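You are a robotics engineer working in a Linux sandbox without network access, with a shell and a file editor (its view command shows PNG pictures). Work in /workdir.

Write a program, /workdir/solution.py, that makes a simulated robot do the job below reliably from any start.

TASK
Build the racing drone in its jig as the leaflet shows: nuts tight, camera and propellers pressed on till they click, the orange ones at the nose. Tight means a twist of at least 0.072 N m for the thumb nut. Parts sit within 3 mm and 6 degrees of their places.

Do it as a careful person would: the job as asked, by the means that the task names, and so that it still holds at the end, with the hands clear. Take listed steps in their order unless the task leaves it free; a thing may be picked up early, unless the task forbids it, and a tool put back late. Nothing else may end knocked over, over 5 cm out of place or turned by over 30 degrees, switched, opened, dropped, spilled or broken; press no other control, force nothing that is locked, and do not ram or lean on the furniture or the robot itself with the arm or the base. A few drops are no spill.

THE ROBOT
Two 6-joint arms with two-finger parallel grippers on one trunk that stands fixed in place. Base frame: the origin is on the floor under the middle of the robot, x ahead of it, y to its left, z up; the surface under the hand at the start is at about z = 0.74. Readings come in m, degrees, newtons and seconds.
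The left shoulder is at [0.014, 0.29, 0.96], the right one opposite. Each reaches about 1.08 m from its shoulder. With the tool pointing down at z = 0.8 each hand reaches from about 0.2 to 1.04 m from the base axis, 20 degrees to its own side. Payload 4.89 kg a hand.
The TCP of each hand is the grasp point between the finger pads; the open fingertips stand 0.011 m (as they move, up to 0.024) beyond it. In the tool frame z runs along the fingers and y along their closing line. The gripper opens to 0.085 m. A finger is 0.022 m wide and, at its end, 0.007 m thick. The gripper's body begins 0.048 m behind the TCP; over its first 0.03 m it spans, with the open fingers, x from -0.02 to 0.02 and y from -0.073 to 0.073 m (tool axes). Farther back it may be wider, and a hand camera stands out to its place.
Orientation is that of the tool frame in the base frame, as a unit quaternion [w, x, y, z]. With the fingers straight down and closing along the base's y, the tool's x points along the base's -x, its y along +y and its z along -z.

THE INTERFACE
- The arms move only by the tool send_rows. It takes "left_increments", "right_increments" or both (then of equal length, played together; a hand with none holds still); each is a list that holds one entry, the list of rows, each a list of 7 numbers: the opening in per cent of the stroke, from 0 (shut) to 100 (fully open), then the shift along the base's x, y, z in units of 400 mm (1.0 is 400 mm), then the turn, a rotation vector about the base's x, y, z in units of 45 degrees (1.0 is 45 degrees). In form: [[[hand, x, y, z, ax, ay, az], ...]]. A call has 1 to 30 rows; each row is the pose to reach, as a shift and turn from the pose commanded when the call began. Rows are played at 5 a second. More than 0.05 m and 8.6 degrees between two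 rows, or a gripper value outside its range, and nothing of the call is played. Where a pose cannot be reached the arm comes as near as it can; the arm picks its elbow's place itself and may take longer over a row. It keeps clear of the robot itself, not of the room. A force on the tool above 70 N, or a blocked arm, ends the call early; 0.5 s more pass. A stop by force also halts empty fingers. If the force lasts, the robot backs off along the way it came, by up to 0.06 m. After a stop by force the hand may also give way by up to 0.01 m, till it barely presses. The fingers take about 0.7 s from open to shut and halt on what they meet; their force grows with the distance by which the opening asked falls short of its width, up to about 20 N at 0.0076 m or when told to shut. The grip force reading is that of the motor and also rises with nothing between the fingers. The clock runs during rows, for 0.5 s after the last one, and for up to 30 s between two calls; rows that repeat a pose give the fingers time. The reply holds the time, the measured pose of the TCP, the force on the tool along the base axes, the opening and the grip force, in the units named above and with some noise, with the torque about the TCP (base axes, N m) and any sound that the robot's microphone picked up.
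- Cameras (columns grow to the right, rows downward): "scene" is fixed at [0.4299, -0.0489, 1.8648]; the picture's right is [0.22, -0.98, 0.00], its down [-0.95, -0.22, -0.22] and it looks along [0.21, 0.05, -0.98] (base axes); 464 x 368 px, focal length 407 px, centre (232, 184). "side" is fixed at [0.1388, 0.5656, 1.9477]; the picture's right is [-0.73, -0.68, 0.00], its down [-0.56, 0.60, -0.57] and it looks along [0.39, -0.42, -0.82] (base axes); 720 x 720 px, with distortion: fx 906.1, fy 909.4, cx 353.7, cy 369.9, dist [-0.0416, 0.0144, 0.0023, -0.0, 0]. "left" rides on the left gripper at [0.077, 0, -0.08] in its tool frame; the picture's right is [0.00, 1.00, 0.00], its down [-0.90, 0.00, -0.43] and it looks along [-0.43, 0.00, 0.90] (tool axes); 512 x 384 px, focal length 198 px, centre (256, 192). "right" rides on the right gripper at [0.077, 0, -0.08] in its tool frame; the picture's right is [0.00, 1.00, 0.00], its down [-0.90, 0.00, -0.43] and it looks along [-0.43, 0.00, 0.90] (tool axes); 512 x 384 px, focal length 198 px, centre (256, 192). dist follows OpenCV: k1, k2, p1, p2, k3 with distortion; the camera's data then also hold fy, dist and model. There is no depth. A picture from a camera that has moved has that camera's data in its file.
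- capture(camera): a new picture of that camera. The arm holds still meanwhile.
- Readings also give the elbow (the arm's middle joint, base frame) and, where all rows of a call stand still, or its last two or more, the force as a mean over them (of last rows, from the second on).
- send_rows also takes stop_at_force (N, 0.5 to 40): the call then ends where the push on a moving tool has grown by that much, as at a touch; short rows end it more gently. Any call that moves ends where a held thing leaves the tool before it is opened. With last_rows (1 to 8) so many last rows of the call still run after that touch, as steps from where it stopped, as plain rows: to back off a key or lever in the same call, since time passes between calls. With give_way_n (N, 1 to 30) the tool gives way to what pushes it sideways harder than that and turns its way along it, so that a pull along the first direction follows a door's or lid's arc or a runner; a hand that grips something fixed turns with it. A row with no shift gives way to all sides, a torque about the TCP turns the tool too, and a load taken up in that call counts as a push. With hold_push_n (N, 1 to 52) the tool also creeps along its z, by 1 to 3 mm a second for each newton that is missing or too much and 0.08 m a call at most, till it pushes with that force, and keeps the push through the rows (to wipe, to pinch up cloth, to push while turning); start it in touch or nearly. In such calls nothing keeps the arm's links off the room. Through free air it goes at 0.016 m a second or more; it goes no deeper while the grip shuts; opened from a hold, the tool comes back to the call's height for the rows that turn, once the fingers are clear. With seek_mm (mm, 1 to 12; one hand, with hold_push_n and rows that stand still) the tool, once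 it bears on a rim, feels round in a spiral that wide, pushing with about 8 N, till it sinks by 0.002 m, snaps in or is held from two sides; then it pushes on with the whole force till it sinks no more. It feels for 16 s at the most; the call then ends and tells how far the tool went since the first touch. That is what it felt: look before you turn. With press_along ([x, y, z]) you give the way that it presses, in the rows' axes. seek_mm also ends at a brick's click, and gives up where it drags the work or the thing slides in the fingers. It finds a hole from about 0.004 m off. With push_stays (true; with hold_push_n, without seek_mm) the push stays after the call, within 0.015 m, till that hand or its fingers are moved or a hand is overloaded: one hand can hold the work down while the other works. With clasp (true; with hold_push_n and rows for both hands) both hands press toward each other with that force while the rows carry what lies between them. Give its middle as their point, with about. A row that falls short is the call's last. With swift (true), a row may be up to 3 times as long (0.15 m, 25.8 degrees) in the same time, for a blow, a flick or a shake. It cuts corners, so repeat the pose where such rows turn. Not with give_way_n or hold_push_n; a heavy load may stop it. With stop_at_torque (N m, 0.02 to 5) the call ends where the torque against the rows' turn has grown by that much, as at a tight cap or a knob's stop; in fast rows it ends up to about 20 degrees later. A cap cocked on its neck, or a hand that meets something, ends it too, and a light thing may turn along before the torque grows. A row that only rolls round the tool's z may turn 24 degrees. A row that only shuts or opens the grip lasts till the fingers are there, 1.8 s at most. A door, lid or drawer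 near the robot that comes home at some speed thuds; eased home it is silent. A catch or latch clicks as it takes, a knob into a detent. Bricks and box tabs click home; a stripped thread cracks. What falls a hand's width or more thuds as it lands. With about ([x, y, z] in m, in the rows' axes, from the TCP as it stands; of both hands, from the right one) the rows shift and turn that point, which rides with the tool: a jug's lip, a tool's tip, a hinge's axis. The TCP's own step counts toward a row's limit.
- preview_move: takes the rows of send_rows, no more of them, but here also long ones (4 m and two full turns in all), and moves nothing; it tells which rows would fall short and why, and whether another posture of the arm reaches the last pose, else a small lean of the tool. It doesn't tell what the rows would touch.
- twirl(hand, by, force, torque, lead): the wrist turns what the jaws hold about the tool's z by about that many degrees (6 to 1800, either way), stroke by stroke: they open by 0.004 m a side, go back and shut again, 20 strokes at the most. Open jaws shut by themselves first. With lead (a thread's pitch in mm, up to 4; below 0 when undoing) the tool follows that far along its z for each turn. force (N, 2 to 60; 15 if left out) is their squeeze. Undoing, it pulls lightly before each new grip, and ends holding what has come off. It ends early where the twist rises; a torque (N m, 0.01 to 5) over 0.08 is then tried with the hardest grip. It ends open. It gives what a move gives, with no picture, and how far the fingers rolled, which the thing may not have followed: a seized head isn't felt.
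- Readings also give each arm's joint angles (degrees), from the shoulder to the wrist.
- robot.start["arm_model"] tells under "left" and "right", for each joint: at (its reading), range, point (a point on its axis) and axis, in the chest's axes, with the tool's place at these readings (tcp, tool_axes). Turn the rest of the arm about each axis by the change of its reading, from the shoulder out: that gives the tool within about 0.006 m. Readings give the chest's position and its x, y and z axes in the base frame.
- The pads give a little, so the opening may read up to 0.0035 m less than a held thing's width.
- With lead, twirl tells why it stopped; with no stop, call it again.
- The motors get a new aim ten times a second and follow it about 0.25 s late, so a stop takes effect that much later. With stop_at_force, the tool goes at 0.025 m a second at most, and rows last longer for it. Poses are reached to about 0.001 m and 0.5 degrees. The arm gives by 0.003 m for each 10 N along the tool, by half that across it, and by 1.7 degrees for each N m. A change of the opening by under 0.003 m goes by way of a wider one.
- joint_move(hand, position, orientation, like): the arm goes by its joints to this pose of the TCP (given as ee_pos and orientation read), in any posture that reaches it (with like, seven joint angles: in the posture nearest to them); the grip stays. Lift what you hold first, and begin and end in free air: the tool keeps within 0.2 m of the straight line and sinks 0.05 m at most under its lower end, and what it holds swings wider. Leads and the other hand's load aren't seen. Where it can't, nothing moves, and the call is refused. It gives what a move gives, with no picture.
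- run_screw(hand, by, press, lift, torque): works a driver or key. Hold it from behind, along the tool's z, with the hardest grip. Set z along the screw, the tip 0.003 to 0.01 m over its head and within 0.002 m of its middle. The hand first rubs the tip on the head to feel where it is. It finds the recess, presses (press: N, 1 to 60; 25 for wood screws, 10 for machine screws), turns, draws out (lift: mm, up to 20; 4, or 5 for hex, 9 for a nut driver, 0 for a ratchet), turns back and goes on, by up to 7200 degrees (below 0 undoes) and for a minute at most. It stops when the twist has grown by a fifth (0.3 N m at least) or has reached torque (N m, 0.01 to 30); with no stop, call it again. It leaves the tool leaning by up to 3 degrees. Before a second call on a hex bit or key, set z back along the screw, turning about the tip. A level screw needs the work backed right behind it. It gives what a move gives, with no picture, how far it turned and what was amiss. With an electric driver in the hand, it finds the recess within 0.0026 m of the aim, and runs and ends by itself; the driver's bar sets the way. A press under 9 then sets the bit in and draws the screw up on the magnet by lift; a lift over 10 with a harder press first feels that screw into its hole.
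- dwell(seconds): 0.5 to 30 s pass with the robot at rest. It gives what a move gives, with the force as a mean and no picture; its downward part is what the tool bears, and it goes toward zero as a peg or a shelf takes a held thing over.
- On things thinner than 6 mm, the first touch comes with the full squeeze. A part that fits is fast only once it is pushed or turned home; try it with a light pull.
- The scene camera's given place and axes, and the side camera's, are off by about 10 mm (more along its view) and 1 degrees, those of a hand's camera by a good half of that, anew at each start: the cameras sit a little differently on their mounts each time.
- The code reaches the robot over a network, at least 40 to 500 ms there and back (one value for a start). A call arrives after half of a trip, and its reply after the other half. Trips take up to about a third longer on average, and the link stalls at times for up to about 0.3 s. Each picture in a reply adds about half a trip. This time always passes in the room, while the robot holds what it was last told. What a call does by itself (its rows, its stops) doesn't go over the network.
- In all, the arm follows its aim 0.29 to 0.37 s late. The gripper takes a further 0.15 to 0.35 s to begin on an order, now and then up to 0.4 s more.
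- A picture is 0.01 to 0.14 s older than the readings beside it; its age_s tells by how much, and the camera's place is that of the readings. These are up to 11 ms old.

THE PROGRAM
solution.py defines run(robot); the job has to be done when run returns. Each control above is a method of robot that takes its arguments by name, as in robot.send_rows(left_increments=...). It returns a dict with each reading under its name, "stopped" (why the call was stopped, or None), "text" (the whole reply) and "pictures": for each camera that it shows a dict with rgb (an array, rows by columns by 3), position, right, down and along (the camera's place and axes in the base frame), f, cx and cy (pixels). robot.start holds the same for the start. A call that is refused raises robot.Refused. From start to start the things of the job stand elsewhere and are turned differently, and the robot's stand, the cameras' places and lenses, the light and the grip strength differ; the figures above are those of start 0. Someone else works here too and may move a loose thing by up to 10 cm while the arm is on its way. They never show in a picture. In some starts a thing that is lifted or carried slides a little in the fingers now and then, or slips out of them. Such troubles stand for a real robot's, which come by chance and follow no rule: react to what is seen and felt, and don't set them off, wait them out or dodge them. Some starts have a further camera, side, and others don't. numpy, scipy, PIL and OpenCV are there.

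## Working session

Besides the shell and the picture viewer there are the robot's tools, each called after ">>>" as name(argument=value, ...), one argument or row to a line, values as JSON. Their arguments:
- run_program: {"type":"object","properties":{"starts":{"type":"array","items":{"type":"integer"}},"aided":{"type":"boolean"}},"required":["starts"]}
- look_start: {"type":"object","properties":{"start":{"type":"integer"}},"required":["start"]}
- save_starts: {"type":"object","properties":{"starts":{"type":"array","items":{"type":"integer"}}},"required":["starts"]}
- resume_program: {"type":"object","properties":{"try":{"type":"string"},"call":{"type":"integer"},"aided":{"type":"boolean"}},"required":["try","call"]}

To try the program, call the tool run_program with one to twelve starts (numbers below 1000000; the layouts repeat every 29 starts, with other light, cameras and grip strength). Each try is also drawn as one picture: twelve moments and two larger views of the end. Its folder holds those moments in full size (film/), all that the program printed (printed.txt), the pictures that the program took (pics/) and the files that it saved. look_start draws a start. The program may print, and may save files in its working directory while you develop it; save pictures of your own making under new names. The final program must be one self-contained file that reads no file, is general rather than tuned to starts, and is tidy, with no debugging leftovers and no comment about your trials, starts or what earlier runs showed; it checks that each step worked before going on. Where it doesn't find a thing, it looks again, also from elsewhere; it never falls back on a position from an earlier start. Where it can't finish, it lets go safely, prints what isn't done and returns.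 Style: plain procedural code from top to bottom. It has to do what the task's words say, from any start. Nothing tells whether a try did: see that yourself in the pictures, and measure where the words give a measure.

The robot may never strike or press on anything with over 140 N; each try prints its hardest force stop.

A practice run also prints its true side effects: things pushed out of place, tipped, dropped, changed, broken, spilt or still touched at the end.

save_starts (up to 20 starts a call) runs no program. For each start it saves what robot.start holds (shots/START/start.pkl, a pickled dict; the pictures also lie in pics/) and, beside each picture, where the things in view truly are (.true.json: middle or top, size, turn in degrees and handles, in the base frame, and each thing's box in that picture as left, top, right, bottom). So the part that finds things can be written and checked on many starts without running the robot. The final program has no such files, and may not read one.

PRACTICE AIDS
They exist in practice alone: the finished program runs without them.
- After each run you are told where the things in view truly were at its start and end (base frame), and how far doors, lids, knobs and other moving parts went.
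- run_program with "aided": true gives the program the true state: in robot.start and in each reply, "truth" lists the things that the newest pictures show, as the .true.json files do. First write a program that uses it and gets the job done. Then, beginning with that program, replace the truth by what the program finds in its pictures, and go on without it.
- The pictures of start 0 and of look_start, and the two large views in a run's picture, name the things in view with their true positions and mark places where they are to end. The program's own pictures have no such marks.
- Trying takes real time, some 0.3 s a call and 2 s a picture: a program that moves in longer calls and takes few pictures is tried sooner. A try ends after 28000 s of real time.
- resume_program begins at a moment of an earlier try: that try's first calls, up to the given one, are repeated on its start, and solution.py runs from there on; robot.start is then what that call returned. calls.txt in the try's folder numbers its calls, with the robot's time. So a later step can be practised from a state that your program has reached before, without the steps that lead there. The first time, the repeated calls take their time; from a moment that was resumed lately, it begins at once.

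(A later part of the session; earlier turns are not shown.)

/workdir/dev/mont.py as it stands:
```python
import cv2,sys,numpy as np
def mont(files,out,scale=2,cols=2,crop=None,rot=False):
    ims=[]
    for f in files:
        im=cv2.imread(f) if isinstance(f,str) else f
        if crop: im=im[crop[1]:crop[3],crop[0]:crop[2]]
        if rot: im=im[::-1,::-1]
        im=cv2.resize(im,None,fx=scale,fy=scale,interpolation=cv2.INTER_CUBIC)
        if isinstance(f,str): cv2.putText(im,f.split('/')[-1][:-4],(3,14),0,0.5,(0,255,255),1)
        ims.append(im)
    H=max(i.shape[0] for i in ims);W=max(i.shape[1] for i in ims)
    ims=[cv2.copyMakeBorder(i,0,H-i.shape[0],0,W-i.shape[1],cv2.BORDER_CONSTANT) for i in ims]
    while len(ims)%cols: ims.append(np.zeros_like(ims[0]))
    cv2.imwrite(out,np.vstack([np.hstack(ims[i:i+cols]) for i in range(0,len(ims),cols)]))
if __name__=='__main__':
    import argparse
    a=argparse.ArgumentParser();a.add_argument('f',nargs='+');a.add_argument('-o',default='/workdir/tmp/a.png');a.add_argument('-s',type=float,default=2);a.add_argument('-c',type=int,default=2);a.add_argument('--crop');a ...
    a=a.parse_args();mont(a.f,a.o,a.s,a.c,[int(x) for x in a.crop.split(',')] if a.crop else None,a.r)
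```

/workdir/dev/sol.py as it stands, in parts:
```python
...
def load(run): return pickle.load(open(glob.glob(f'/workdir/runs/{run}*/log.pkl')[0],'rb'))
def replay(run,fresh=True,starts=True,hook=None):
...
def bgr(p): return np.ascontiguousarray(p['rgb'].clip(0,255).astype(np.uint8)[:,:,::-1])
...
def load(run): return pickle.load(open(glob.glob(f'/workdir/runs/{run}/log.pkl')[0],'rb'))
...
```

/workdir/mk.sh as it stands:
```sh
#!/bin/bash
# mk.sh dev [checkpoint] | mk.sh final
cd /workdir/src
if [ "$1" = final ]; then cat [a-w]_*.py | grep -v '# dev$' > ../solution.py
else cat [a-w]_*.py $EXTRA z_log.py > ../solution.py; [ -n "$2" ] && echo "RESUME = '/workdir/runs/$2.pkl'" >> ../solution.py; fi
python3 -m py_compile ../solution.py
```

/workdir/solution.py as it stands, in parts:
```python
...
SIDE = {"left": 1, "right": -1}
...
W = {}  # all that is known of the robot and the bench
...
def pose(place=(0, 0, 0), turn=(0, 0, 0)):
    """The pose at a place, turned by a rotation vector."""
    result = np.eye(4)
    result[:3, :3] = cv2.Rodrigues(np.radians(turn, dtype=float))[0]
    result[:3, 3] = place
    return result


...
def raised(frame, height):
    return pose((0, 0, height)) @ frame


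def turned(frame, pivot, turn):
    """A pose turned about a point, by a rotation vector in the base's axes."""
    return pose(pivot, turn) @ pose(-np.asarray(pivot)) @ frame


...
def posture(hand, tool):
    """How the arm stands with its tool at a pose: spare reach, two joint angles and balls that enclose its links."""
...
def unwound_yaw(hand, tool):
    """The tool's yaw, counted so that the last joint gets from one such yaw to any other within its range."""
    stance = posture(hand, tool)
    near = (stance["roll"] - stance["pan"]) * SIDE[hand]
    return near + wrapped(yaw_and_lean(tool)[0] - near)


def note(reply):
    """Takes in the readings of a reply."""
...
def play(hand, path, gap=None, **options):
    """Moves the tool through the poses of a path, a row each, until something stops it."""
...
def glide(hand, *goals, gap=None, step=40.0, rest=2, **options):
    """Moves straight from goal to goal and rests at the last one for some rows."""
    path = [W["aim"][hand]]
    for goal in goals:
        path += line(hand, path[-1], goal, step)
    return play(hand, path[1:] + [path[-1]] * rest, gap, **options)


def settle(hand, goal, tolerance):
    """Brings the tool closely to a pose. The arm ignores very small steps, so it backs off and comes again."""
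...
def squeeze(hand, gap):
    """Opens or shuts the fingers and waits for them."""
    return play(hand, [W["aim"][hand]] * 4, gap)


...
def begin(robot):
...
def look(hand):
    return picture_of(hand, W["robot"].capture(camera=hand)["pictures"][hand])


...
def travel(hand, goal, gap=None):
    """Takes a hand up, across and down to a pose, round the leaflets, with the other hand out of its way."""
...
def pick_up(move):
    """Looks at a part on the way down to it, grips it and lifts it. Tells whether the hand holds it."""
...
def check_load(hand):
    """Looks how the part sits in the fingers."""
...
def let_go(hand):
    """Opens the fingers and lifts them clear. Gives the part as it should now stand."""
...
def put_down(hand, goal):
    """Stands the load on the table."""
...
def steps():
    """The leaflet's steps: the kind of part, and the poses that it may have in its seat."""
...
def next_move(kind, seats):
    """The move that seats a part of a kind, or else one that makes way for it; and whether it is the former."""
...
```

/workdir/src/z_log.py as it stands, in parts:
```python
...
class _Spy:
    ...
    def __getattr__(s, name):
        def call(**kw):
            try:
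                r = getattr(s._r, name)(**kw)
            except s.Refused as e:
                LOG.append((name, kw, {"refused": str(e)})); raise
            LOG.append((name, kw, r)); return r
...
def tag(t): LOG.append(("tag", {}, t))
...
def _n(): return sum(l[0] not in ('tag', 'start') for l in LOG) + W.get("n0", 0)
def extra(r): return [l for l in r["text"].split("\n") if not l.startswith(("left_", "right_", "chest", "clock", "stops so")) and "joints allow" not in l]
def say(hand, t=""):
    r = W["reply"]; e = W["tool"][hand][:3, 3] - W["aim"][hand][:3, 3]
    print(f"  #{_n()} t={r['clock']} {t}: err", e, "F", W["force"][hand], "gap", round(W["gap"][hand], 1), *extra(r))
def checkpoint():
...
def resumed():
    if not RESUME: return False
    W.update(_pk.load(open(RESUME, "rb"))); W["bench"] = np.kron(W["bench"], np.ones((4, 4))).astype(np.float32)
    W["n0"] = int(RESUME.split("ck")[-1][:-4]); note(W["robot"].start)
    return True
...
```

View /workdir/tmp/a.png

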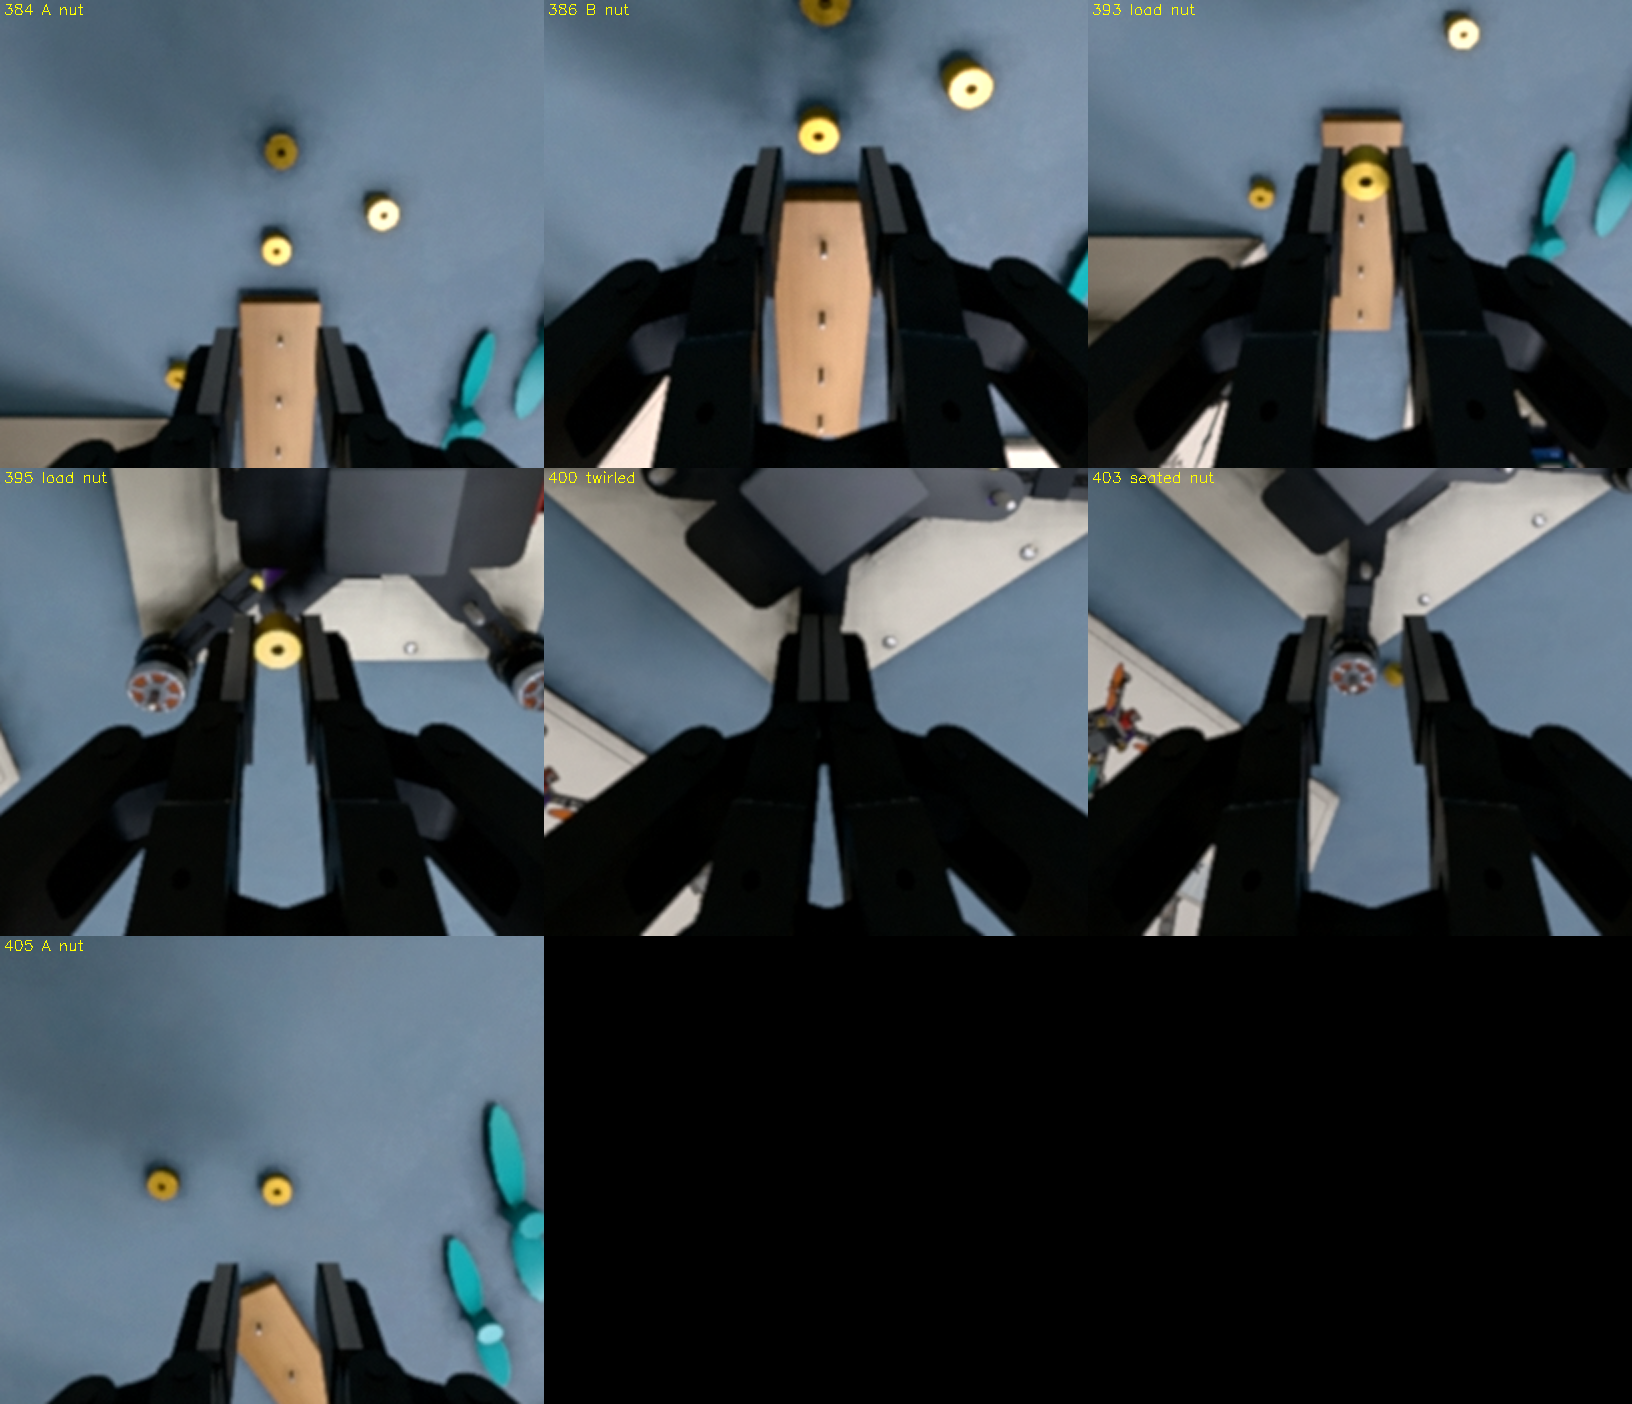

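```bash
cd /workdir; python3 - <<'E'
import re
s=open('src/z_log.py').read()
s=s.replace("""            try:
                r = getattr(s._r, name)(**kw)""","""            try:
                t0 = _tm.time(); r = getattr(s._r, name)(**kw); r["real"] = _tm.time() - t0""")
s=s.replace("""print(f"  #{_n()} t={r['clock']} {t}: err", e, "F", W["force"][hand], "gap", round(W["gap"][hand], 1), *extra(r))""",
"""print(f"  #{_n()} t={r['clock']} r={r.get('real', 0):.0f} {t}: err", e, "F", W["force"][hand], "T", r[hand + "_torque"], "gap", round(W["gap"][hand], 1), *[x.replace("the force on the tool changed by as much as was asked; the commanded pose now lies on the row's line, as far along as the tool got", "FORCE") for x in extra(r)])""")
open('src/z_log.py','w').write(s)
E
grep -m2 "touch" runs/011_start4/out.txt
cat > src/x6.py <<'E'


def creep(hand, height, force=2.5, step=0.8):
    drop = W["tool"][hand][2, 3] - height
    return bool(glide(hand, raised(W["aim"][hand], -drop), step=step, rest=1, stop_at_force=force)["stopped"])


def rows_call(hand, rows, **options):
    """rows: (gap, dz, yaw change)"""
    start = W["aim"][hand]
    reply = note(W["robot"].send_rows(**{hand + "_increments": [[[g / 0.85, 0, 0, dz / 400, 0, 0, a / 45] for g, dz, a in rows]]}, **options))
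    g, dz, a = rows[-1]
    W["grip"][hand] = g / 0.85
    W["aim"][hand] = raised(turned(start, start[:3, 3], (0, 0, a)), dz)
    if reply["stopped"] or "hold_push_n" in options:
        W["aim"][hand] = W["tool"][hand]
    return reply


def ramp(a, b, step=23.9):
    n = int(np.ceil(abs(b - a) / step))
    return list(np.linspace(a, b, n + 1)[1:])


def run_down(hand, goal, shut, opened, torque, L=160):
    mid = -posture(hand, W["aim"][hand])["pan"] * SIDE[hand]
    total = 0
    for k in range(10):
        now = unwound_yaw(hand, W["aim"][hand])
        if k == 0:
            rows = [(0, 0, a) for a in ramp(0, min(mid - L - now, -5))]
            back = 0
        else:
            dz = max(goal[2, 3] + 1.2 - W["aim"][hand][2, 3], -1.0)
            back = mid + L - now
            rows = [(opened, 0, 0), (opened, dz, 0)][:1] + [(opened, 0, a) for a in ramp(0, back)] + [(shut, 0, back)] + [(shut, 0, a) for a in ramp(back, back - 2 * L)]
            rows = rows[:30]
        try:
            reply = rows_call(hand, rows, stop_at_torque=torque)
        except W["robot"].Refused as e:
            print("refused", e); return
        turn = now + back - unwound_yaw(hand, W["tool"][hand]); total += turn
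        say(hand, f"stroke {len(rows)} rows turn {turn:.0f} total {total:.0f} h {W['tool'][hand][2, 3] - goal[2, 3]:.1f} side {W['tool'][hand][:2, 3] - goal[:2, 3]} J {reply[hand + '_joint angles'][-1]} ff {reply[hand + '_finger_force']}")
        if reply["stopped"] and k > 0 or W["gap"][hand] < 11.5:
            break
        if k == 1:
            glide(hand, raised(W["aim"][hand], goal[2, 3] + 1.5 - W["aim"][hand][2, 3]), gap=opened, rest=0)


def H(hand, goal):
    return f"h {W['tool'][hand][2, 3] - goal[2, 3]:.1f} side {W['tool'][hand][:2, 3] - goal[:2, 3]}"


def get(number):
    kind, seats = steps()[number]
    for _ in range(5):
        move, final = next_move(kind, seats)
        if pick_up(move):
            if final:
                break
            put_down(move["hand"], move["goal"])
    hand, seat = move["hand"], move["goal"]
    goal = seat @ W["load"][hand]["hold"]
    travel(hand, raised(goal, 15)); check_load(hand)
    return kind, hand, seat, goal


def done(hand, seat):
    part = let_go(hand); part["frame"] = seat; W["built"].append(part); tag("seated"); look(hand)


def still(hand, n, **options):
    return play(hand, [W["aim"][hand]] * n, **options)


def run(robot):
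    begin(robot); resumed()
    for number, method, offsets in ((12, "creep", [(0, 0), (.7, 0), (-.7, 0), (0, .7), (0, -.7), (1.3, 0), (0, 1.3), (-1.3, 0), (0, -1.3)]),
                                    (13, "seek", [(0, 1.2), (1.2, 0), (0, -2.2), (-2.2, 0)]),
                                    (14, "roll", [(0, 1.2), (1.2, 0), (0, -1.8), (-1.8, 0)])):
        kind, hand, seat, goal = get(number)
        for dx, dy in offsets + [(0, 0)]:
            g = pose((dx, dy, 0)) @ goal
            settle(hand, raised(g, 13), 0.35); say(hand, f"{method} {dx} {dy} settled " + H(hand, goal))
            creep(hand, goal[2, 3] + 2); say(hand, "  crept " + H(hand, goal))
            try:
                if W["tool"][hand][2, 3] - goal[2, 3] > 5.5:
                    if method == "seek" or (dx, dy) == (0, 0):
                        still(hand, 3, hold_push_n=5, seek_mm=3); say(hand, "  seek " + H(hand, goal))
                    elif method == "roll":
                        rows_call(hand, [(0, 0, a) for a in (8, 16, 24, 32, 24, 16, 8, 16, 24, 16, 8, 0, 0)], hold_push_n=4, give_way_n=1); say(hand, "  roll " + H(hand, goal))
            except robot.Refused as e:
                print("refused", e)
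            if offsets and (dx, dy) == (0, 0) and method != "creep":
                break
            offsets = offsets[1:]
            if method == "creep" and (dx, dy) == (0, 0) and len(offsets) == 0:
                break
            glide(hand, raised(g, 15), step=5, rest=1); say(hand, "  lifted")
            check_load(hand)
        if W["tool"][hand][2, 3] - goal[2, 3] > 5.5:
            settle(hand, raised(goal, 13), 0.35); creep(hand, goal[2, 3] + 2); still(hand, 3, hold_push_n=5, seek_mm=3); say(hand, "  last seek " + H(hand, goal))
        W["aim"][hand] = pose(np.r_[seat[:2, 3] - W["aim"][hand][:2, 3], 0] * 0.5) @ W["aim"][hand]  if False else W["aim"][hand]
        run_down(hand, goal, {12: 10.5, 13: 11.5, 14: 10.5}[number], 20, {12: 0.06, 13: 0.05, 14: 0.04}[number])
        tag("run down"); look(hand)
        for torque in ((0.1, 0.1, 0.12) if number != 13 else (0.12, 0.12, 0.14)):
            note(robot.twirl(hand=hand, by=360, force=15, torque=torque, lead=0.7)); W["aim"][hand] = W["tool"][hand]
            say(hand, f"twirl {torque} " + H(hand, goal))
        squeeze(hand, 0); say(hand, "shut")
        rows_call(hand, [(0, 0, -a) for a in range(1, 16)], stop_at_torque=0.1); say(hand, "slow turn")
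        still(hand, 4); say(hand, "still")
        done(hand, seat)
    for number, method, offsets in ((16, "seek", [(0, 1.5)]), (17, "push", [(0, 0)]), (18, "seek", [(-2.2, 0)]), (19, "roll", [(0.9, 0.9)])):
        kind, hand, seat, goal = get(number)
        for dx, dy in offsets:
            g = pose((dx, dy, 0)) @ goal
            settle(hand, raised(g, 12), 0.35); say(hand, f"{method} {dx} {dy} settled " + H(hand, goal))
            creep(hand, goal[2, 3] - 2); say(hand, "  crept " + H(hand, goal))
            if method == "seek":
                still(hand, 3, hold_push_n=20, seek_mm=3); say(hand, "  seek " + H(hand, goal))
            elif method == "roll":
                rows_call(hand, [(0, 0, a) for a in (8, 16, 8, 0, -8, -16, -8, 0, 0)], hold_push_n=4, give_way_n=1); say(hand, "  roll " + H(hand, goal))
            if method != "seek":
                for force in (4, 6, 9, 12, 16, 20):
                    r = still(hand, 5, hold_push_n=force); say(hand, f"  push {force} " + H(hand, goal))
                    if "snap" in r["text"]:
                        break
            glide(hand, raised(W["aim"][hand], 4), step=0.8, stop_at_force=3); say(hand, "  pulled " + H(hand, goal))
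            creep(hand, goal[2, 3] - 2); say(hand, "  crept " + H(hand, goal))
        done(hand, seat)
E
EXTRA=x6.py ./mk.sh dev 011_start0/ck325; tail -3 solution.py
```

```text
  #69 t=121.8 touch 0.4 side [ 0.23 -0.73]: err [0. 0. 0.] F [-0.3 -0.2 -0.4] gap 16.0 stopped in row 16 (left hand): the force on the tool changed by as much as was asked; the commanded pose now lies on the row's line, as far along as the tool got
  #88 t=149.2 touch 0.7 side [-0.92 -0.97]: err [0. 0. 0.] F [0.2 0.4 0.7] gap 16.0 stopped in row 16 (left hand): the force on the tool changed by as much as was asked; the commanded pose now lies on the row's line, as far along as the tool got
        _sys.stdout.close(); _sys.stdout = out
        _pk.dump(LOG, open("log.pkl", "wb")); print("real", round(_tm.time() - t), "cpu", round(_tm.process_time()), "".join(open("out.txt").readlines()[-1:])[:300])
RESUME = '/workdir/runs/011_start0/ck325.pkl'
```

>>> resume_program(
  try="011_start0",
  call=325,
)

```text
start 0: the program ran to its end; ended at 1421 s after 351 calls; force stops 0; side effects: none; picture: runs/012_start0/film.png
truly, at the start (base frame, m): motor arm middle [0.512, 0.198, 0.757], turned -40.0 degrees; motor arm middle [0.931, 0.011, 0.757], turned 73.0 degrees; motor arm middle [0.541, 0.053, 0.757], turned 119.0 degrees; motor arm middle [0.83, 0.197, 0.757], turned -99.0 degrees; speed controller middle [0.595, 0.331, 0.744], turned -158.0 degrees; flight controller middle [0.749, 0.29, 0.744], turned -82.0 degrees; standoff middle [0.755, -0.493, 0.755], turned 158.0 degrees; standoff middle [0.916, -0.085, 0.755], turned 137.0 degrees; standoff middle [0.759, -0.407, 0.755], turned -163.0 degrees; standoff middle [0.631, -0.269, 0.755], turned 124.0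 degrees; top plate middle [0.642, -0.458, 0.745], turned 137.0 degrees; push-on propeller middle [0.599, -0.194, 0.748], turned -166.0 degrees; push-on propeller middle [0.788, -0.232, 0.748], turned -87.0 degrees; push-on propeller middle [0.728, -0.237, 0.748], turned -102.0 degrees; push-on propeller middle [0.834, -0.252, 0.748], turned -88.0 degrees; thumb nut middle [0.971, -0.272, 0.745], turned 157.0 degrees
truly, at the end (base frame, m): motor arm middle [0.82, -0.087, 0.782], turned -49.0 degrees; motor arm middle [0.712, 0.024, 0.782], turned 137.0 degrees; motor arm middle [0.822, 0.025, 0.782], turned 46.0 degrees; motor arm middle [0.712, -0.083, 0.782], turned -136.0 degrees; speed controller middle [0.777, -0.03, 0.776], turned -91.0 degrees; flight controller middle [0.749, 0.29, 0.744], turned -82.0 degrees; standoff middle [0.801, -0.064, 0.786], turned 150.0 degrees; standoff middle [0.733, -0.063, 0.786], turned 138.0 degrees; standoff middle [0.733, 0.004, 0.786], turned -153.0 degrees; standoff middle [0.801, 0.004, 0.786], turned 114.0 degrees; top plate middle [0.767, -0.03, 0.806], turned 89.0 degrees; push-on propeller middle [0.678, -0.116, 0.8], turned -133.0 degrees; push-on propeller middle [0.855, 0.06, 0.799], turned -135.0 degrees; push-on propeller middle [0.677, 0.057, 0.799], turned -45.0 degrees; push-on propeller middle [0.92, -0.067, 0.748], turned -75.0 degrees; thumb nut middle [0.733, -0.063, 0.809], turned 143.0 degrees
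real 3156 cpu 15   #673 t=1417.2 r=6   crept h -0.3 side [0.59 1.69]: err [0. 0. 0.] F [-0.9 -0.3  0.8] T [-0.03, 0.01, 0.0] gap 14.8 stopped in row 4 (right hand): FORCE
```

```bash
cd /workdir; grep -v "examine\|at grip\|lifted" runs/012_start0/out.txt | sed 's/err \[[^]]*\] //; s/stopped in row \([0-9]*\) ([a-z ]*):/S\1/' | awk '/load/{n++; if(n%2) next} {print}' | cut -c1-230 | head -150
```

```text
  #334 t=558.7 r=2 shut: F [-1.7 -0.9 -0.2] T [0.0, 0.02, 0.01] gap 13.8
  load [-0.25 -0.04  0.37] [ 0.    0.09 -0.  ] 0.75 0.84
  #341 t=570.5 r=2 creep 0 0 settled h 12.8 side [ 0.13 -0.19]: F [-0.3 -0.9 -0.6] T [-0.02, -0.02, -0.01] gap 13.8
  #342 t=574.2 r=17   crept h 4.7 side [ 0.03 -0.19]: F [0.9 0.5 0.8] T [0.01, -0.01, 0.01] gap 13.8 S15 FORCE
  load [ 0.6  -0.08 -0.05] [ 0.   -0.01 -0.  ] 0.62 0.8
  #346 t=579.3 r=3 creep 0.7 0 settled h 13.0 side [ 0.73 -0.19]: F [ 0.4 -1.  -2. ] T [0.04, -0.02, 0.0] gap 13.8
  #347 t=581.0 r=3   crept h 12.2 side [1.13 0.31]: F [0.8 0.3 0.7] T [0.02, -0.01, 0.0] gap 13.8 S5 FORCE
  load [ 0.75 -0.02 -0.25] [ 0.   -0.15 -0.  ] 1.0 0.8
  #354 t=590.6 r=3 creep -0.7 0 settled h 13.4 side [-0.77  0.31]: F [ 0.7 -0.1  0.1] T [-0.01, 0.01, 0.02] gap 13.8
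  #355 t=592.5 r=4   crept h 11.5 side [-0.77  0.21]: F [ 0.1 -0.5  0.2] T [0.01, 0.01, -0.03] gap 13.8 S6 FORCE
  load [ 0.72 -0.01 -0.18] [-0.   -0.11 -0.  ] 1.0 0.79
  #362 t=602.0 r=3 creep 0 0.7 settled h 12.5 side [0.03 0.21]: F [-0.6  0.4 -0.6] T [0.02, 0.01, 0.04] gap 13.8
  #363 t=603.8 r=4   crept h 11.5 side [0.13 0.41]: F [ 0.4 -1.   0.3] T [0.01, 0.0, -0.01] gap 13.8 S6 FORCE
  load [ 0.82 -0.02 -0.28] [ 0.   -0.15 -0.  ] 0.88 0.8
  #369 t=611.8 r=3 creep 0 -0.7 settled h 12.8 side [-0.17 -0.59]: F [0.1 0.1 0.7] T [0.0, -0.01, 0.01] gap 13.8
  #370 t=613.5 r=5   crept h 11.5 side [-0.07 -0.79]: F [-0.3  0.2  0.6] T [0.06, 0.01, 0.01] gap 13.8 S5 FORCE
  load [ 0.85  0.   -0.29] [ 0.   -0.14  0.  ] 0.88 0.79
  #375 t=619.9 r=4 creep 1.3 0 settled h 12.9 side [ 1.23 -0.29]: F [0.1 0.6 0.3] T [-0.04, -0.02, -0.03] gap 13.8
  #376 t=621.6 r=5   crept h 11.4 side [1.33 0.01]: F [ 0.5 -0.1  1. ] T [-0.01, 0.02, 0.01] gap 13.8 S5 FORCE
  load [ 0.82  0.   -0.27] [-0.   -0.15  0.  ] 0.88 0.79
  #383 t=631.1 r=4 creep 0 1.3 settled h 12.7 side [-0.27  1.31]: F [ 0.6  0.2 -0.4] T [0.01, 0.01, -0.01] gap 13.8
  #384 t=632.8 r=4   crept h 11.4 side [-0.27  1.31]: F [ 0.1 -0.5  0.5] T [-0.05, 0.01, 0.0] gap 13.8 S5 FORCE
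  load [ 0.81 -0.01 -0.27] [ 0.   -0.13 -0.  ] 1.0 0.79
  #389 t=639.1 r=3 creep -1.3 0 settled h 13.0 side [-1.17  0.01]: F [ 0.2  0.9 -0.7] T [0.02, 0.04, 0.03] gap 13.8
  #390 t=640.7 r=4   crept h 11.7 side [-1.57 -0.39]: F [ 0.5 -0.1  0.1] T [0.02, -0.02, -0.01] gap 13.8 S4 FORCE
  load [ 0.75  0.01 -0.18] [-0.   -0.11  0.  ] 0.88 0.79
  #397 t=650.2 r=4 creep 0 -1.3 settled h 13.0 side [-0.27 -1.29]: F [1.2 1.3 0. ] T [0.02, -0.04, -0.01] gap 13.8
  #398 t=652.1 r=4   crept h 11.2 side [-0.27 -1.09]: F [-0.5  0.6  0.6] T [0.0, 0.01, -0.01] gap 13.8 S6 FORCE
  load [ 0.6  -0.11 -0.16] [ 0.   -0.04 -0.  ] 0.88 0.76
  #405 t=661.7 r=5 creep 0 0 settled h 13.3 side [ 0.63 -0.19]: F [ 0.2 -0.2 -0.2] T [-0.03, 0.04, -0.02] gap 13.8
  #406 t=663.6 r=5   crept h 11.2 side [ 0.33 -0.39]: F [0.7 0.2 0. ] T [0.01, -0.01, -0.03] gap 13.8 S6 FORCE
  #407 t=681.0 r=66   seek h 10.6 side [-0.97  1.11]: F [-0.1 -1.5  4.4] T [-0.05, 0.02, 0.01] gap 13.8 the right tool went since the first touch: [-0.0016, 0.0012, -0.0006]
  #414 t=708.2 r=59   last seek h 10.6 side [-2.07  1.21]: F [ 1.8 -1.8  4.7] T [-0.08, -0.02, -0.03] gap 13.8 the right tool went since the first touch: [-0.0021, 0.0013, -0.0001]
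  #415 t=709.6 r=5 stroke 3 rows turn 50 total 50 h 10.2 side [-3.17  2.21] J 160.5 ff 20.3: F [ 1.  -1.4  5.4] T [0.0, 0.05, 0.0] gap 13.8
  #416 t=718.0 r=22 stroke 30 rows turn 321 total 371 h 7.2 side [-3.27  2.31] J 160.8 ff 7.1: F [1.2 0.6 0.9] T [0.05, 0.04, 0.0] gap 13.8
  #418 t=721.0 r=6 stroke 30 rows turn 302 total 673 h 5.2 side [-2.07  0.51] J 141.6 ff 0.1: F [ 0.5 -0.9  2.7] T [-0.05, 0.11, -0.12] gap 19.5 S4 the torque grew by the amount asked; the commanded pose is now the measured one
  #420 t=750.5 r=167 twirl 0.1 h 5.5 side [-0.37  0.11]: F [-0.6 -0.2  1. ] T [0.03, -0.02, 0.01] gap 22.3 fingers rolled: 360.0 strokes: 3
  #421 t=778.9 r=220 twirl 0.1 h 4.5 side [ 0.83 -0.09]: F [-0.5 -0.8 -0.1] T [0.01, 0.01, -0.01] gap 22.3 fingers rolled: 360.0 strokes: 3
  #422 t=807.9 r=214 twirl 0.12 h 3.9 side [0.83 0.01]: F [-0.7 -0.4 -1. ] T [-0.01, -0.03, 0.0] gap 22.3 fingers rolled: 360.0 strokes: 3
  #423 t=809.9 r=20 shut: F [-0.1 -0.3 -0.3] T [0.01, 0.02, -0.01] gap 14.1
  #424 t=813.7 r=64 slow turn: F [ 0.2 -0.2 -0.2] T [-0.02, -0.01, 0.04] gap 14.1
  #425 t=815.3 r=22 still: F [-0.1  0.8  0.4] T [0.04, -0.01, -0.02] gap 14.1
  #435 t=830.7 r=2 shut: F [ 0.  -0.1  0.4] T [0.01, 0.01, 0.02] gap 14.7
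  load [ 0.68  0.   -0.33] [-0.    0.11  0.  ] 1.0 0.89
  #443 t=844.3 r=2 seek 0 1.2 settled h 13.0 side [0.12 0.67]: F [-0.2  0.2 -0.4] T [-0.02, -0.01, -0.05] gap 14.7
  #444 t=846.7 r=8   crept h 8.7 side [0.62 1.37]: F [ 0.3 -1.5  0.9] T [-0.02, -0.01, -0.02] gap 14.7 S9 FORCE
  #445 t=855.5 r=61   seek h 3.9 side [-1.08  0.47]: F [1.3 0.2 0.2] T [0.02, 0.03, 0.0] gap 14.1 the right tool went since the first touch: [-0.0012, -0.0001, -0.0009] S3 it sank and bears again, or is held from two sides; the co
  load [-0.88  0.09 -1.16] [-0.   -0.15  0.  ] 0.88 0.75
  #448 t=859.0 r=8 seek 1.2 0 settled h 12.8 side [1.12 0.07]: F [-0.3 -0.2 -2.3] T [0.02, 0.08, 0.03] gap 14.1
  #449 t=861.0 r=8   crept h 10.2 side [ 0.92 -0.03]: F [ 0.7  0.5 -0.8] T [0.04, -0.04, -0.05] gap 14.1 S7 FORCE
  #450 t=865.4 r=26   seek h 3.9 side [0.02 0.47]: F [-0.3  0.2  1.3] T [0.03, -0.02, 0.01] gap 14.1 the right tool went since the first touch: [-0.0008, 0.0005, -0.0064] S3 it sank and bears again, or is held from two sides; the 
  load [-0.78  0.03 -1.17] [-0.   -0.08  0.  ] 0.88 0.77
  #457 t=875.3 r=7 seek 0 -2.2 settled h 13.1 side [-0.18 -2.23]: F [ 0.2 -1.3 -2.5] T [-0.02, 0.04, -0.02] gap 14.1
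  #458 t=877.0 r=6   crept h 11.5 side [-0.28 -2.23]: F [ 0.3 -0.1 -1.9] T [0.07, 0.03, -0.01] gap 14.1 S5 FORCE
  #459 t=884.0 r=38   seek h 3.7 side [0.42 0.37]: F [ 0.   0.5 -2.2] T [0.09, -0.02, -0.01] gap 14.1 the right tool went since the first touch: [0.0001, 0.0019, -0.0073] S3 it sank and bears again, or is held from two sides; the 
  load [-0.76  0.03 -1.17] [-0.   -0.11  0.  ] 0.88 0.79
  #463 t=889.2 r=6 seek -2.2 0 settled h 13.0 side [-2.08 -0.03]: F [-0.3 -0.5 -3.4] T [0.03, 0.06, -0.01] gap 14.1
  #464 t=891.0 r=7   crept h 11.4 side [-1.88 -0.13]: F [-0.3  0.  -2.1] T [0.02, 0.04, -0.04] gap 14.1 S6 FORCE
  #465 t=901.5 r=55   seek h 3.4 side [0.52 1.27]: F [-0.2 -0.3 -1. ] T [-0.01, 0.0, 0.0] gap 14.1 the right tool went since the first touch: [0.0027, 0.001, -0.0077] S3 it sank and bears again, or is held from two sides; the comm
  load [-0.79  0.06 -1.18] [-0.   -0.12  0.  ] 0.75 0.77
  #468 t=905.0 r=8 seek 0 0 settled h 13.1 side [-0.28  0.07]: F [-0.1 -0.5 -2.8] T [0.01, 0.07, 0.02] gap 14.1
  #469 t=906.9 r=8   crept h 10.3 side [-0.18  0.07]: F [ 0.3 -0.1 -2. ] T [0.06, 0.04, 0.01] gap 14.1 S6 FORCE
  #470 t=916.7 r=77   seek h 4.3 side [-1.28 -0.63]: F [-0.3 -0.1 -1. ] T [-0.01, 0.01, 0.02] gap 14.1 the right tool went since the first touch: [-0.0012, -0.0011, -0.0042] S3 it sank and bears again, or is held from two sides; t
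  load [-0.75  0.11 -1.32] [-0.   -0.09  0.  ] 0.78 0.74
  #476 t=931.0 r=33   last seek h 3.1 side [0.62 0.67]: F [-0.9  0.8 -0.8] T [0.03, -0.01, 0.02] gap 14.1 the right tool went since the first touch: [0.0006, 0.0003, -0.0064] S3 it sank and bears again, or is held from two sides; 
  #477 t=932.2 r=10 stroke 2 rows turn 47 total 47 h 3.4 side [0.82 0.67] J 159.9 ff 20.1: F [-0.4  0.7 -1.6] T [0.02, 0.04, 0.02] gap 14.1
  #478 t=940.2 r=75 stroke 30 rows turn 320 total 367 h 2.7 side [1.02 0.67] J 159.9 ff 4.4: F [-0.3 -0.1  0.4] T [-0.03, -0.01, 0.02] gap 14.1
  #480 t=949.3 r=65 stroke 30 rows turn 320 total 687 h 0.9 side [1.02 0.57] J 159.9 ff 4.9: F [ 0.9 -0.1  0.6] T [0.0, -0.02, 0.0] gap 14.0
  #481 t=957.8 r=72 stroke 30 rows turn 320 total 1007 h 1.3 side [0.82 0.37] J 159.7 ff 5.5: F [-0.2 -0.3  0.4] T [0.03, 0.03, -0.03] gap 14.0
  #482 t=965.8 r=71 stroke 30 rows turn 320 total 1327 h 1.7 side [1.02 0.97] J 159.9 ff 5.0: F [ 0.4 -1.1 -0.3] T [0.01, 0.01, 0.0] gap 14.0
  #483 t=973.8 r=72 stroke 30 rows turn 320 total 1647 h 1.7 side [0.72 0.17] J 159.8 ff 5.8: F [ 0.4 -1.4 -0.5] T [0.0, 0.01, 0.0] gap 14.0
  #484 t=981.8 r=86 stroke 30 rows turn 320 total 1967 h 1.7 side [0.92 0.37] J 160.1 ff 5.2: F [1.1 0.2 0.6] T [-0.03, 0.02, 0.01] gap 14.0
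  #485 t=989.0 r=64 stroke 30 rows turn 212 total 2179 h 1.7 side [0.72 0.97] J 52.2 ff 6.6: F [-0.7  0.6  0.7] T [0.0, -0.01, 0.06] gap 14.5 S27 the torque grew by the amount asked; the commanded pose is now the measured one
  #487 t=1004.9 r=66 twirl 0.12 h 0.4 side [0.82 0.77]: F [ 0.4 -0.2  0.3] T [-0.02, 0.0, -0.01] gap 22.2 fingers rolled: 38.0 strokes: 2 stopped: the twist at the wrist rose to the torque asked for
  #488 t=1017.2 r=30 twirl 0.12 h 0.3 side [0.92 0.87]: F [0.6 0.1 0.7] T [-0.02, -0.02, 0.0] gap 22.2 fingers rolled: 0.0 strokes: 2 stopped: the twist at the wrist rose to the torque asked for
  #489 t=1029.4 r=33 twirl 0.14 h 0.3 side [0.92 0.77]: F [ 0.2 -0.1  0.9] T [0.06, 0.01, -0.01] gap 22.2 fingers rolled: 0.0 strokes: 2 stopped: the twist at the wrist rose to the torque asked for
  #490 t=1031.4 r=6 shut: F [-0.3  0.2 -0.1] T [-0.04, -0.01, 0.06] gap 14.1
  #491 t=1032.5 r=5 slow turn: F [-0.8  0.6  0.2] T [0.0, 0.0, 0.03] gap 14.1 S3 the torque grew by the amount asked; the commanded pose is now the measured one
  #492 t=1034.1 r=8 still: F [ 0.2 -0.1 -0.3] T [-0.01, -0.02, 0.04] gap 14.1
  #502 t=1050.2 r=2 shut: F [-0.7 -0.1  0.2] T [0.04, -0.01, 0.0] gap 15.0
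  #505 t=1057.3 r=3 put down: F [-0.6  0.1  2.1] T [0.0, -0.02, -0.02] gap 15.0 S6 FORCE
  #514 t=1071.4 r=2 shut: F [-0.4 -0.5 -0.3] T [-0.01, 0.02, 0.01] gap 14.9
  load [-0.02 -0.06 -0.24] [ 0.   -0.18  0.  ] 0.75 0.88
  #519 t=1078.9 r=2 roll 0 1.2 settled h 13.0 side [0.05 0.93]: F [ 0.3 -0.6 -0.1] T [0.0, 0.02, 0.01] gap 14.9
  #520 t=1082.0 r=8   crept h 4.9 side [-0.25  0.63]: F [-0.5 -0.3 -0.4] T [0.01, -0.02, 0.0] gap 14.9 S12 FORCE
  load [ 0.78 -0.07 -0.18] [ 0.   -0.12  0.  ] 0.73 0.87
  #524 t=1087.4 r=2 roll 1.2 0 settled h 12.9 side [ 1.25 -0.27]: F [0.4 0.8 0.3] T [0.0, 0.0, 0.01] gap 14.9
  #525 t=1089.7 r=5   crept h 9.9 side [ 1.25 -0.37]: F [0.2 0.8 0.5] T [0.0, -0.04, -0.01] gap 14.9 S8 FORCE
  #526 t=1093.1 r=14   roll h 5.0 side [0.75 0.13]: F [0.  0.  1.3] T [0.02, 0.03, 0.03] gap 13.8
  load [ 0.26 -0.15 -0.4 ] [ 0.   -0.14  0.  ] 0.88 0.8
  #531 t=1099.8 r=2 roll 0 -1.8 settled h 12.9 side [ 0.05 -1.87]: F [-0.9  0.1  0.1] T [0.03, -0.04, -0.01] gap 13.8
  #532 t=1102.2 r=5   crept h 9.4 side [ 0.35 -1.67]: F [-0.5  0.2  1.1] T [-0.01, -0.01, -0.03] gap 13.8 S9 FORCE
  #533 t=1105.6 r=18   roll h 8.3 side [ 0.85 -1.17]: F [0.1 0.7 2.1] T [0.01, 0.0, 0.0] gap 13.8
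  load [-0.02 -0.14 -0.08] [0.   0.17 0.  ] 1.0 0.82
  #540 t=1115.3 r=2 roll -1.8 0 settled h 13.3 side [-1.75 -0.27]: F [-0.6  0.3  0.4] T [-0.01, 0.01, -0.01] gap 13.8
  #541 t=1117.5 r=4   crept h 9.3 side [-1.85 -0.27]: F [ 0.1  0.6 -0.3] T [0.0, -0.01, 0.01] gap 13.8 S7 FORCE
  #542 t=1120.9 r=15   roll h 9.3 side [-1.25  0.23]: F [2.4 0.9 4.1] T [0.01, -0.07, 0.0] gap 13.8
  load [ 0.05 -0.1  -0.32] [ 0. -0.  0.] 0.78 0.82
  #549 t=1130.7 r=2 roll 0 0 settled h 12.7 side [-0.35  0.13]: F [0.5 0.1 0.4] T [0.0, -0.02, 0.05] gap 13.8
  #550 t=1133.9 r=7   crept h 4.7 side [0.45 0.43]: F [-0.1  0.3  0.6] T [0.02, -0.03, 0.02] gap 13.8 S13 FORCE
  load [0.43 0.03 0.14] [ 0.    0.24 -0.  ] 0.78 0.81
  #559 t=1152.1 r=22   last seek h 3.9 side [1.05 0.73]: F [ 0.7  0.3 -0.4] T [0.04, 0.03, 0.01] gap 13.8 the right tool went since the first touch: [0.0004, 0.0007, -0.0005] S3 it sank and bears again, or is held from two sides; 
  #560 t=1154.4 r=12 stroke 7 rows turn 157 total 157 h 3.6 side [0.85 0.53] J 159.5 ff 20.4: F [-0.4 -0.3 -0.2] T [-0.02, -0.01, 0.02] gap 13.8
  #561 t=1163.3 r=24 stroke 30 rows turn 320 total 476 h 3.8 side [1.05 0.73] J 159.6 ff 8.8: F [ 0.4  0.2 -0.5] T [-0.04, -0.02, 0.02] gap 13.8
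  #563 t=1173.5 r=18 stroke 30 rows turn 320 total 796 h 1.5 side [1.75 0.73] J 159.7 ff 7.8: F [ 0.2  0.2 -0.5] T [-0.01, 0.02, 0.02] gap 13.9
  #564 t=1181.5 r=23 stroke 30 rows turn 320 total 1116 h 1.3 side [1.75 0.73] J 159.9 ff 7.5: F [ 0.3 -0.3  0.1] T [0.02, -0.01, 0.0] gap 13.9
  #565 t=1189.3 r=21 stroke 30 rows turn 320 total 1436 h 1.1 side [1.65 0.83] J 159.9 ff 7.4: F [ 1.1 -0.3 -0.2] T [-0.01, 0.03, 0.0] gap 13.9
  #566 t=1197.3 r=21 stroke 30 rows turn 320 total 1756 h 0.6 side [1.15 0.33] J 159.7 ff 7.4: F [-0.9 -0.1 -0.3] T [-0.04, 0.01, 0.03] gap 13.9
  #567 t=1205.3 r=23 stroke 30 rows turn 320 total 2076 h 0.8 side [1.65 0.63] J 159.9 ff 7.3: F [ 0.1 -0.1 -0.2] T [0.04, 0.02, 0.01] gap 13.9
  #568 t=1211.7 r=15 stroke 30 rows turn 110 total 2187 h 1.3 side [1.15 0.53] J -49.6 ff 8.7: F [-0.3 -0.2  0.7] T [0.03, 0.0, 0.01] gap 13.9 S23 the torque grew by the amount asked; the commanded pose is now the measured one
  #570 t=1225.0 r=31 twirl 0.1 h 1.4 side [1.15 0.63]: F [-0.2  0.7  0.7] T [-0.01, 0.01, -0.02] gap 22.3 fingers rolled: 8.0 strokes: 2 stopped: the twist at the wrist rose to the torque asked for
  #571 t=1237.6 r=25 twirl 0.1 h 1.4 side [1.15 0.83]: F [ 0.6 -0.1  0. ] T [0.0, -0.03, 0.01] gap 22.3 fingers rolled: 1.0 strokes: 2 stopped: the twist at the wrist rose to the torque asked for
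  #572 t=1250.0 r=26 twirl 0.12 h 1.4 side [1.05 1.23]: F [-0.5 -0.2  0.4] T [-0.02, -0.06, -0.03] gap 22.3 fingers rolled: 0.0 strokes: 2 stopped: the twist at the wrist rose to the torque asked for
  #573 t=1252.2 r=5 shut: F [-0.2  0.4  0.1] T [0.04, 0.01, 0.0] gap 13.7
  #574 t=1253.5 r=4 slow turn: F [-0.4  0.5 -0.2] T [-0.01, -0.01, -0.05] gap 13.7 S3 the torque grew by the amount asked; the commanded pose is now the measured one
  #575 t=1255.1 r=5 still: F [0.4 0.2 0.6] T [-0.04, -0.01, -0.01] gap 13.7
  #585 t=1269.7 r=2 shut: F [-0.2  0.7  0.1] T [0.01, -0.02, -0.01] gap 14.7
  load [-0.2   0.03  0.36] [ 0.03  0.02 -0.  ] 0.92 0.61
  #590 t=1277.9 r=1 seek 0 1.5 settled h 12.1 side [0.3 1.5]: F [ 0.  -0.8 -0.6] T [0.01, 0.04, 0.02] gap 14.7
  #591 t=1280.1 r=5   crept h 8.3 side [-0.  2.]: F [-1.1 -0.2  0.9] T [0.0, 0.01, -0.01] gap 14.7 S8 FORCE
  #592 t=1283.0 r=12   seek h -1.7 side [0.5 1.7]: F [-0.4 -0.4  2.2] T [-0.01, -0.04, 0.04] gap 14.7 the right tool went since the first touch: [0.0, -0.0007, -0.0093] heard: snap S3 it sank and bears again, or is held from two s
  #593 t=1285.0 r=8   pulled h -0.1 side [0.4 1.4]: F [-0.7 -0.2 -2.3] T [-0.02, 0.01, 0.03] gap 14.7 S7 FORCE
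  #594 t=1286.6 r=6   crept h -1.6 side [0.4 1.5]: F [ 0.   0.  -0.3] T [-0.08, 0.0, -0.01] gap 14.7
  #604 t=1301.1 r=2 shut: F [-0.2  0.6  0. ] T [0.0, 0.03, -0.02] gap 14.8
  load [-0.28  0.01  0.93] [-0.08  0.03 -0.02] 0.91 0.56
  #612 t=1313.7 r=1 push 0 0 settled h 11.5 side [ 0.07 -0.13]: F [ 0.9 -0.5 -0.4] T [0.02, -0.01, 0.02] gap 14.8
  #613 t=1315.7 r=5   crept h 9.5 side [ 0.17 -0.03]: F [-0.3 -0.4  0.5] T [0.03, -0.01, -0.01] gap 14.8 S7 FORCE
  #614 t=1317.5 r=7   push 4 h 9.3 side [ 0.37 -0.03]: F [-1.1 -1.   3.7] T [-0.03, 0.0, 0.02] gap 14.8
  #615 t=1319.3 r=7   push 6 h 9.3 side [0.67 0.37]: F [-0.4 -1.2  5.3] T [-0.01, 0.02, -0.01] gap 14.8
  #616 t=1321.1 r=6   push 9 h 9.1 side [1.07 0.57]: F [ 0.9 -0.3  8.9] T [-0.04, 0.02, 0.04] gap 14.8
  #617 t=1322.9 r=6   push 12 h 8.6 side [1.47 0.87]: F [ 0.2  1.5 11. ] T [0.01, 0.02, -0.02] gap 14.8
  #618 t=1324.7 r=5   push 16 h 6.3 side [2.97 1.87]: F [ 1.5  2.3 15.5] T [0.0, 0.03, -0.01] gap 14.8
  #619 t=1326.5 r=6   push 20 h 5.4 side [3.07 1.87]: F [ 4.1  3.9 18.6] T [-0.02, -0.01, -0.03] gap 15.1
  #620 t=1328.8 r=8   pulled h 5.1 side [2.77 1.57]: F [ 3.9  3.  13.4] T [0.0, -0.02, 0.03] gap 15.1
  #621 t=1330.3 r=5   crept h 5.3 side [3.17 2.07]: F [0.4 1.3 2.1] T [0.01, 0.0, 0.0] gap 15.1 S4 FORCE
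  #633 t=1348.5 r=2 shut: F [ 0.8 -0.6 -0.1] T [0.01, 0.01, -0.03] gap 14.7
  load [ 0.08  0.15 -0.03] [-0.06 -0.88  0.05] 0.9 0.54
  #641 t=1361.6 r=2 seek -2.2 0 settled h 12.1 side [-2.49 -0.46]: F [-0.4  0.4 -0.6] T [-0.03, -0.02, 0.03] gap 14.7
  #642 t=1363.8 r=5   crept h 9.2 side [-2.29 -0.56]: F [-0.2 -0.8  0.5] T [-0.01, 0.01, 0.0] gap 14.7 S8 FORCE
  #643 t=1366.7 r=12   seek h 0.3 side [-1.29 -1.46]: F [0.5 0.4 2.4] T [-0.06, 0.01, -0.01] gap 14.7 the right tool went since the first touch: [0.0004, -0.0009, -0.0082] heard: snap S3 it sank and bears again, or is held from tw
  #644 t=1368.9 r=8   pulled h 2.7 side [-0.99 -1.56]: F [-0.2 -1.3 -1.4] T [0.0, 0.03, -0.07] gap 14.7
  #645 t=1371.3 r=8   crept h 0.3 side [-1.19 -1.56]: F [0.2 0.7 0. ] T [0.0, -0.03, -0.01] gap 14.7 S7 FORCE
  #655 t=1385.7 r=2 shut: F [-0.9  0.1  1. ] T [0.0, 0.03, -0.01] gap 15.1
  load [-0.14  0.29  0.61] [-0.24 -0.67  0.12] 0.89 0.57
  #663 t=1398.1 r=2 roll 0.9 0.9 settled h 11.4 side [1.29 1.29]: F [-0.6  0.9 -1.3] T [-0.01, -0.02, -0.02] gap 15.1
  #664 t=1400.1 r=4   crept h 9.3 side [1.39 1.39]: F [-0.2 -0.5  1.3] T [0.0, 0.01, 0.02] gap 15.1 S7 FORCE
  #665 t=1402.7 r=10   roll h 9.1 side [1.39 1.49]: F [ 0.8 -0.7  3.2] T [0.0, -0.01, 0.0] gap 15.1
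  #666 t=1404.5 r=6   push 4 h 9.1 side [1.19 1.59]: F [ 0.5 -0.6  2.5] T [-0.03, -0.02, 0.02] gap 15.1
  #667 t=1406.3 r=6   push 6 h 9.0 side [1.49 1.79]: F [-0.6  0.4  6.2] T [0.02, 0.04, -0.02] gap 15.1
  #668 t=1408.1 r=7   push 9 h 8.9 side [1.79 1.69]: F [ 0.4 -0.7  8.1] T [-0.03, 0.05, -0.03] gap 15.1
```

```bash
cd /workdir; cat >> dev/sol.py <<'E'
def resume_at(run, ck):
    L=load(run); begin(types.SimpleNamespace(start=L[0][2]))
    W.update(pickle.load(open(f'/workdir/runs/{ck}.pkl','rb'))); W['bench']=np.kron(W['bench'],np.ones((4,4))).astype(np.float32)
    return replay(run,fresh=False)
E
python3 - <<'E'
import sys; sys.path.insert(0,'dev')
from sol import *
P=resume_at('012_start0','011_start0/ck325')
sel=[p for p in P if p['tag'] and p['tag'].startswith(('load nut','run','seated'))]
print([(p['n']+325,p['tag']) for p in sel])
ims=[]
for p in [sel[i] for i in (0,1,2,3,9,10,11,12,13,14,17,18,19,20,21,22,23,25)]:
    im=bgr(p); c=im[205:275,221:291]
    c=cv2.resize(c,None,fx=4,fy=4,interpolation=cv2.INTER_CUBIC); cv2.putText(c,f"{p['n']+325} {p['tag']}",(3,14),0,0.5,(0,255,255),1); ims.append(c)
mont(ims,'tmp/a.png',1,6)
E
```

```text
[(337, 'load nut'), (344, 'load nut'), (349, 'load nut'), (357, 'load nut'), (365, 'load nut'), (372, 'load nut'), (378, 'load nut'), (386, 'load nut'), (392, 'load nut'), (400, 'load nut'), (419, 'run down'), (428, 'seated'), (438, 'load nut'), (447, 'load nut'), (452, 'load nut'), (461, 'load nut'), (467, 'load nut'), (472, 'load nut'), (486, 'run down'), (495, 'seated'), (517, 'load nut'), (522, 'load nut'), (528, 'load nut'), (535, 'load nut'), (544, 'load nut'), (552, 'load nut'), (569, 'run down'), (578, 'seated'), (597, 'seated'), (624, 'seated'), (648, 'seated'), (676, 'seated')]
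```

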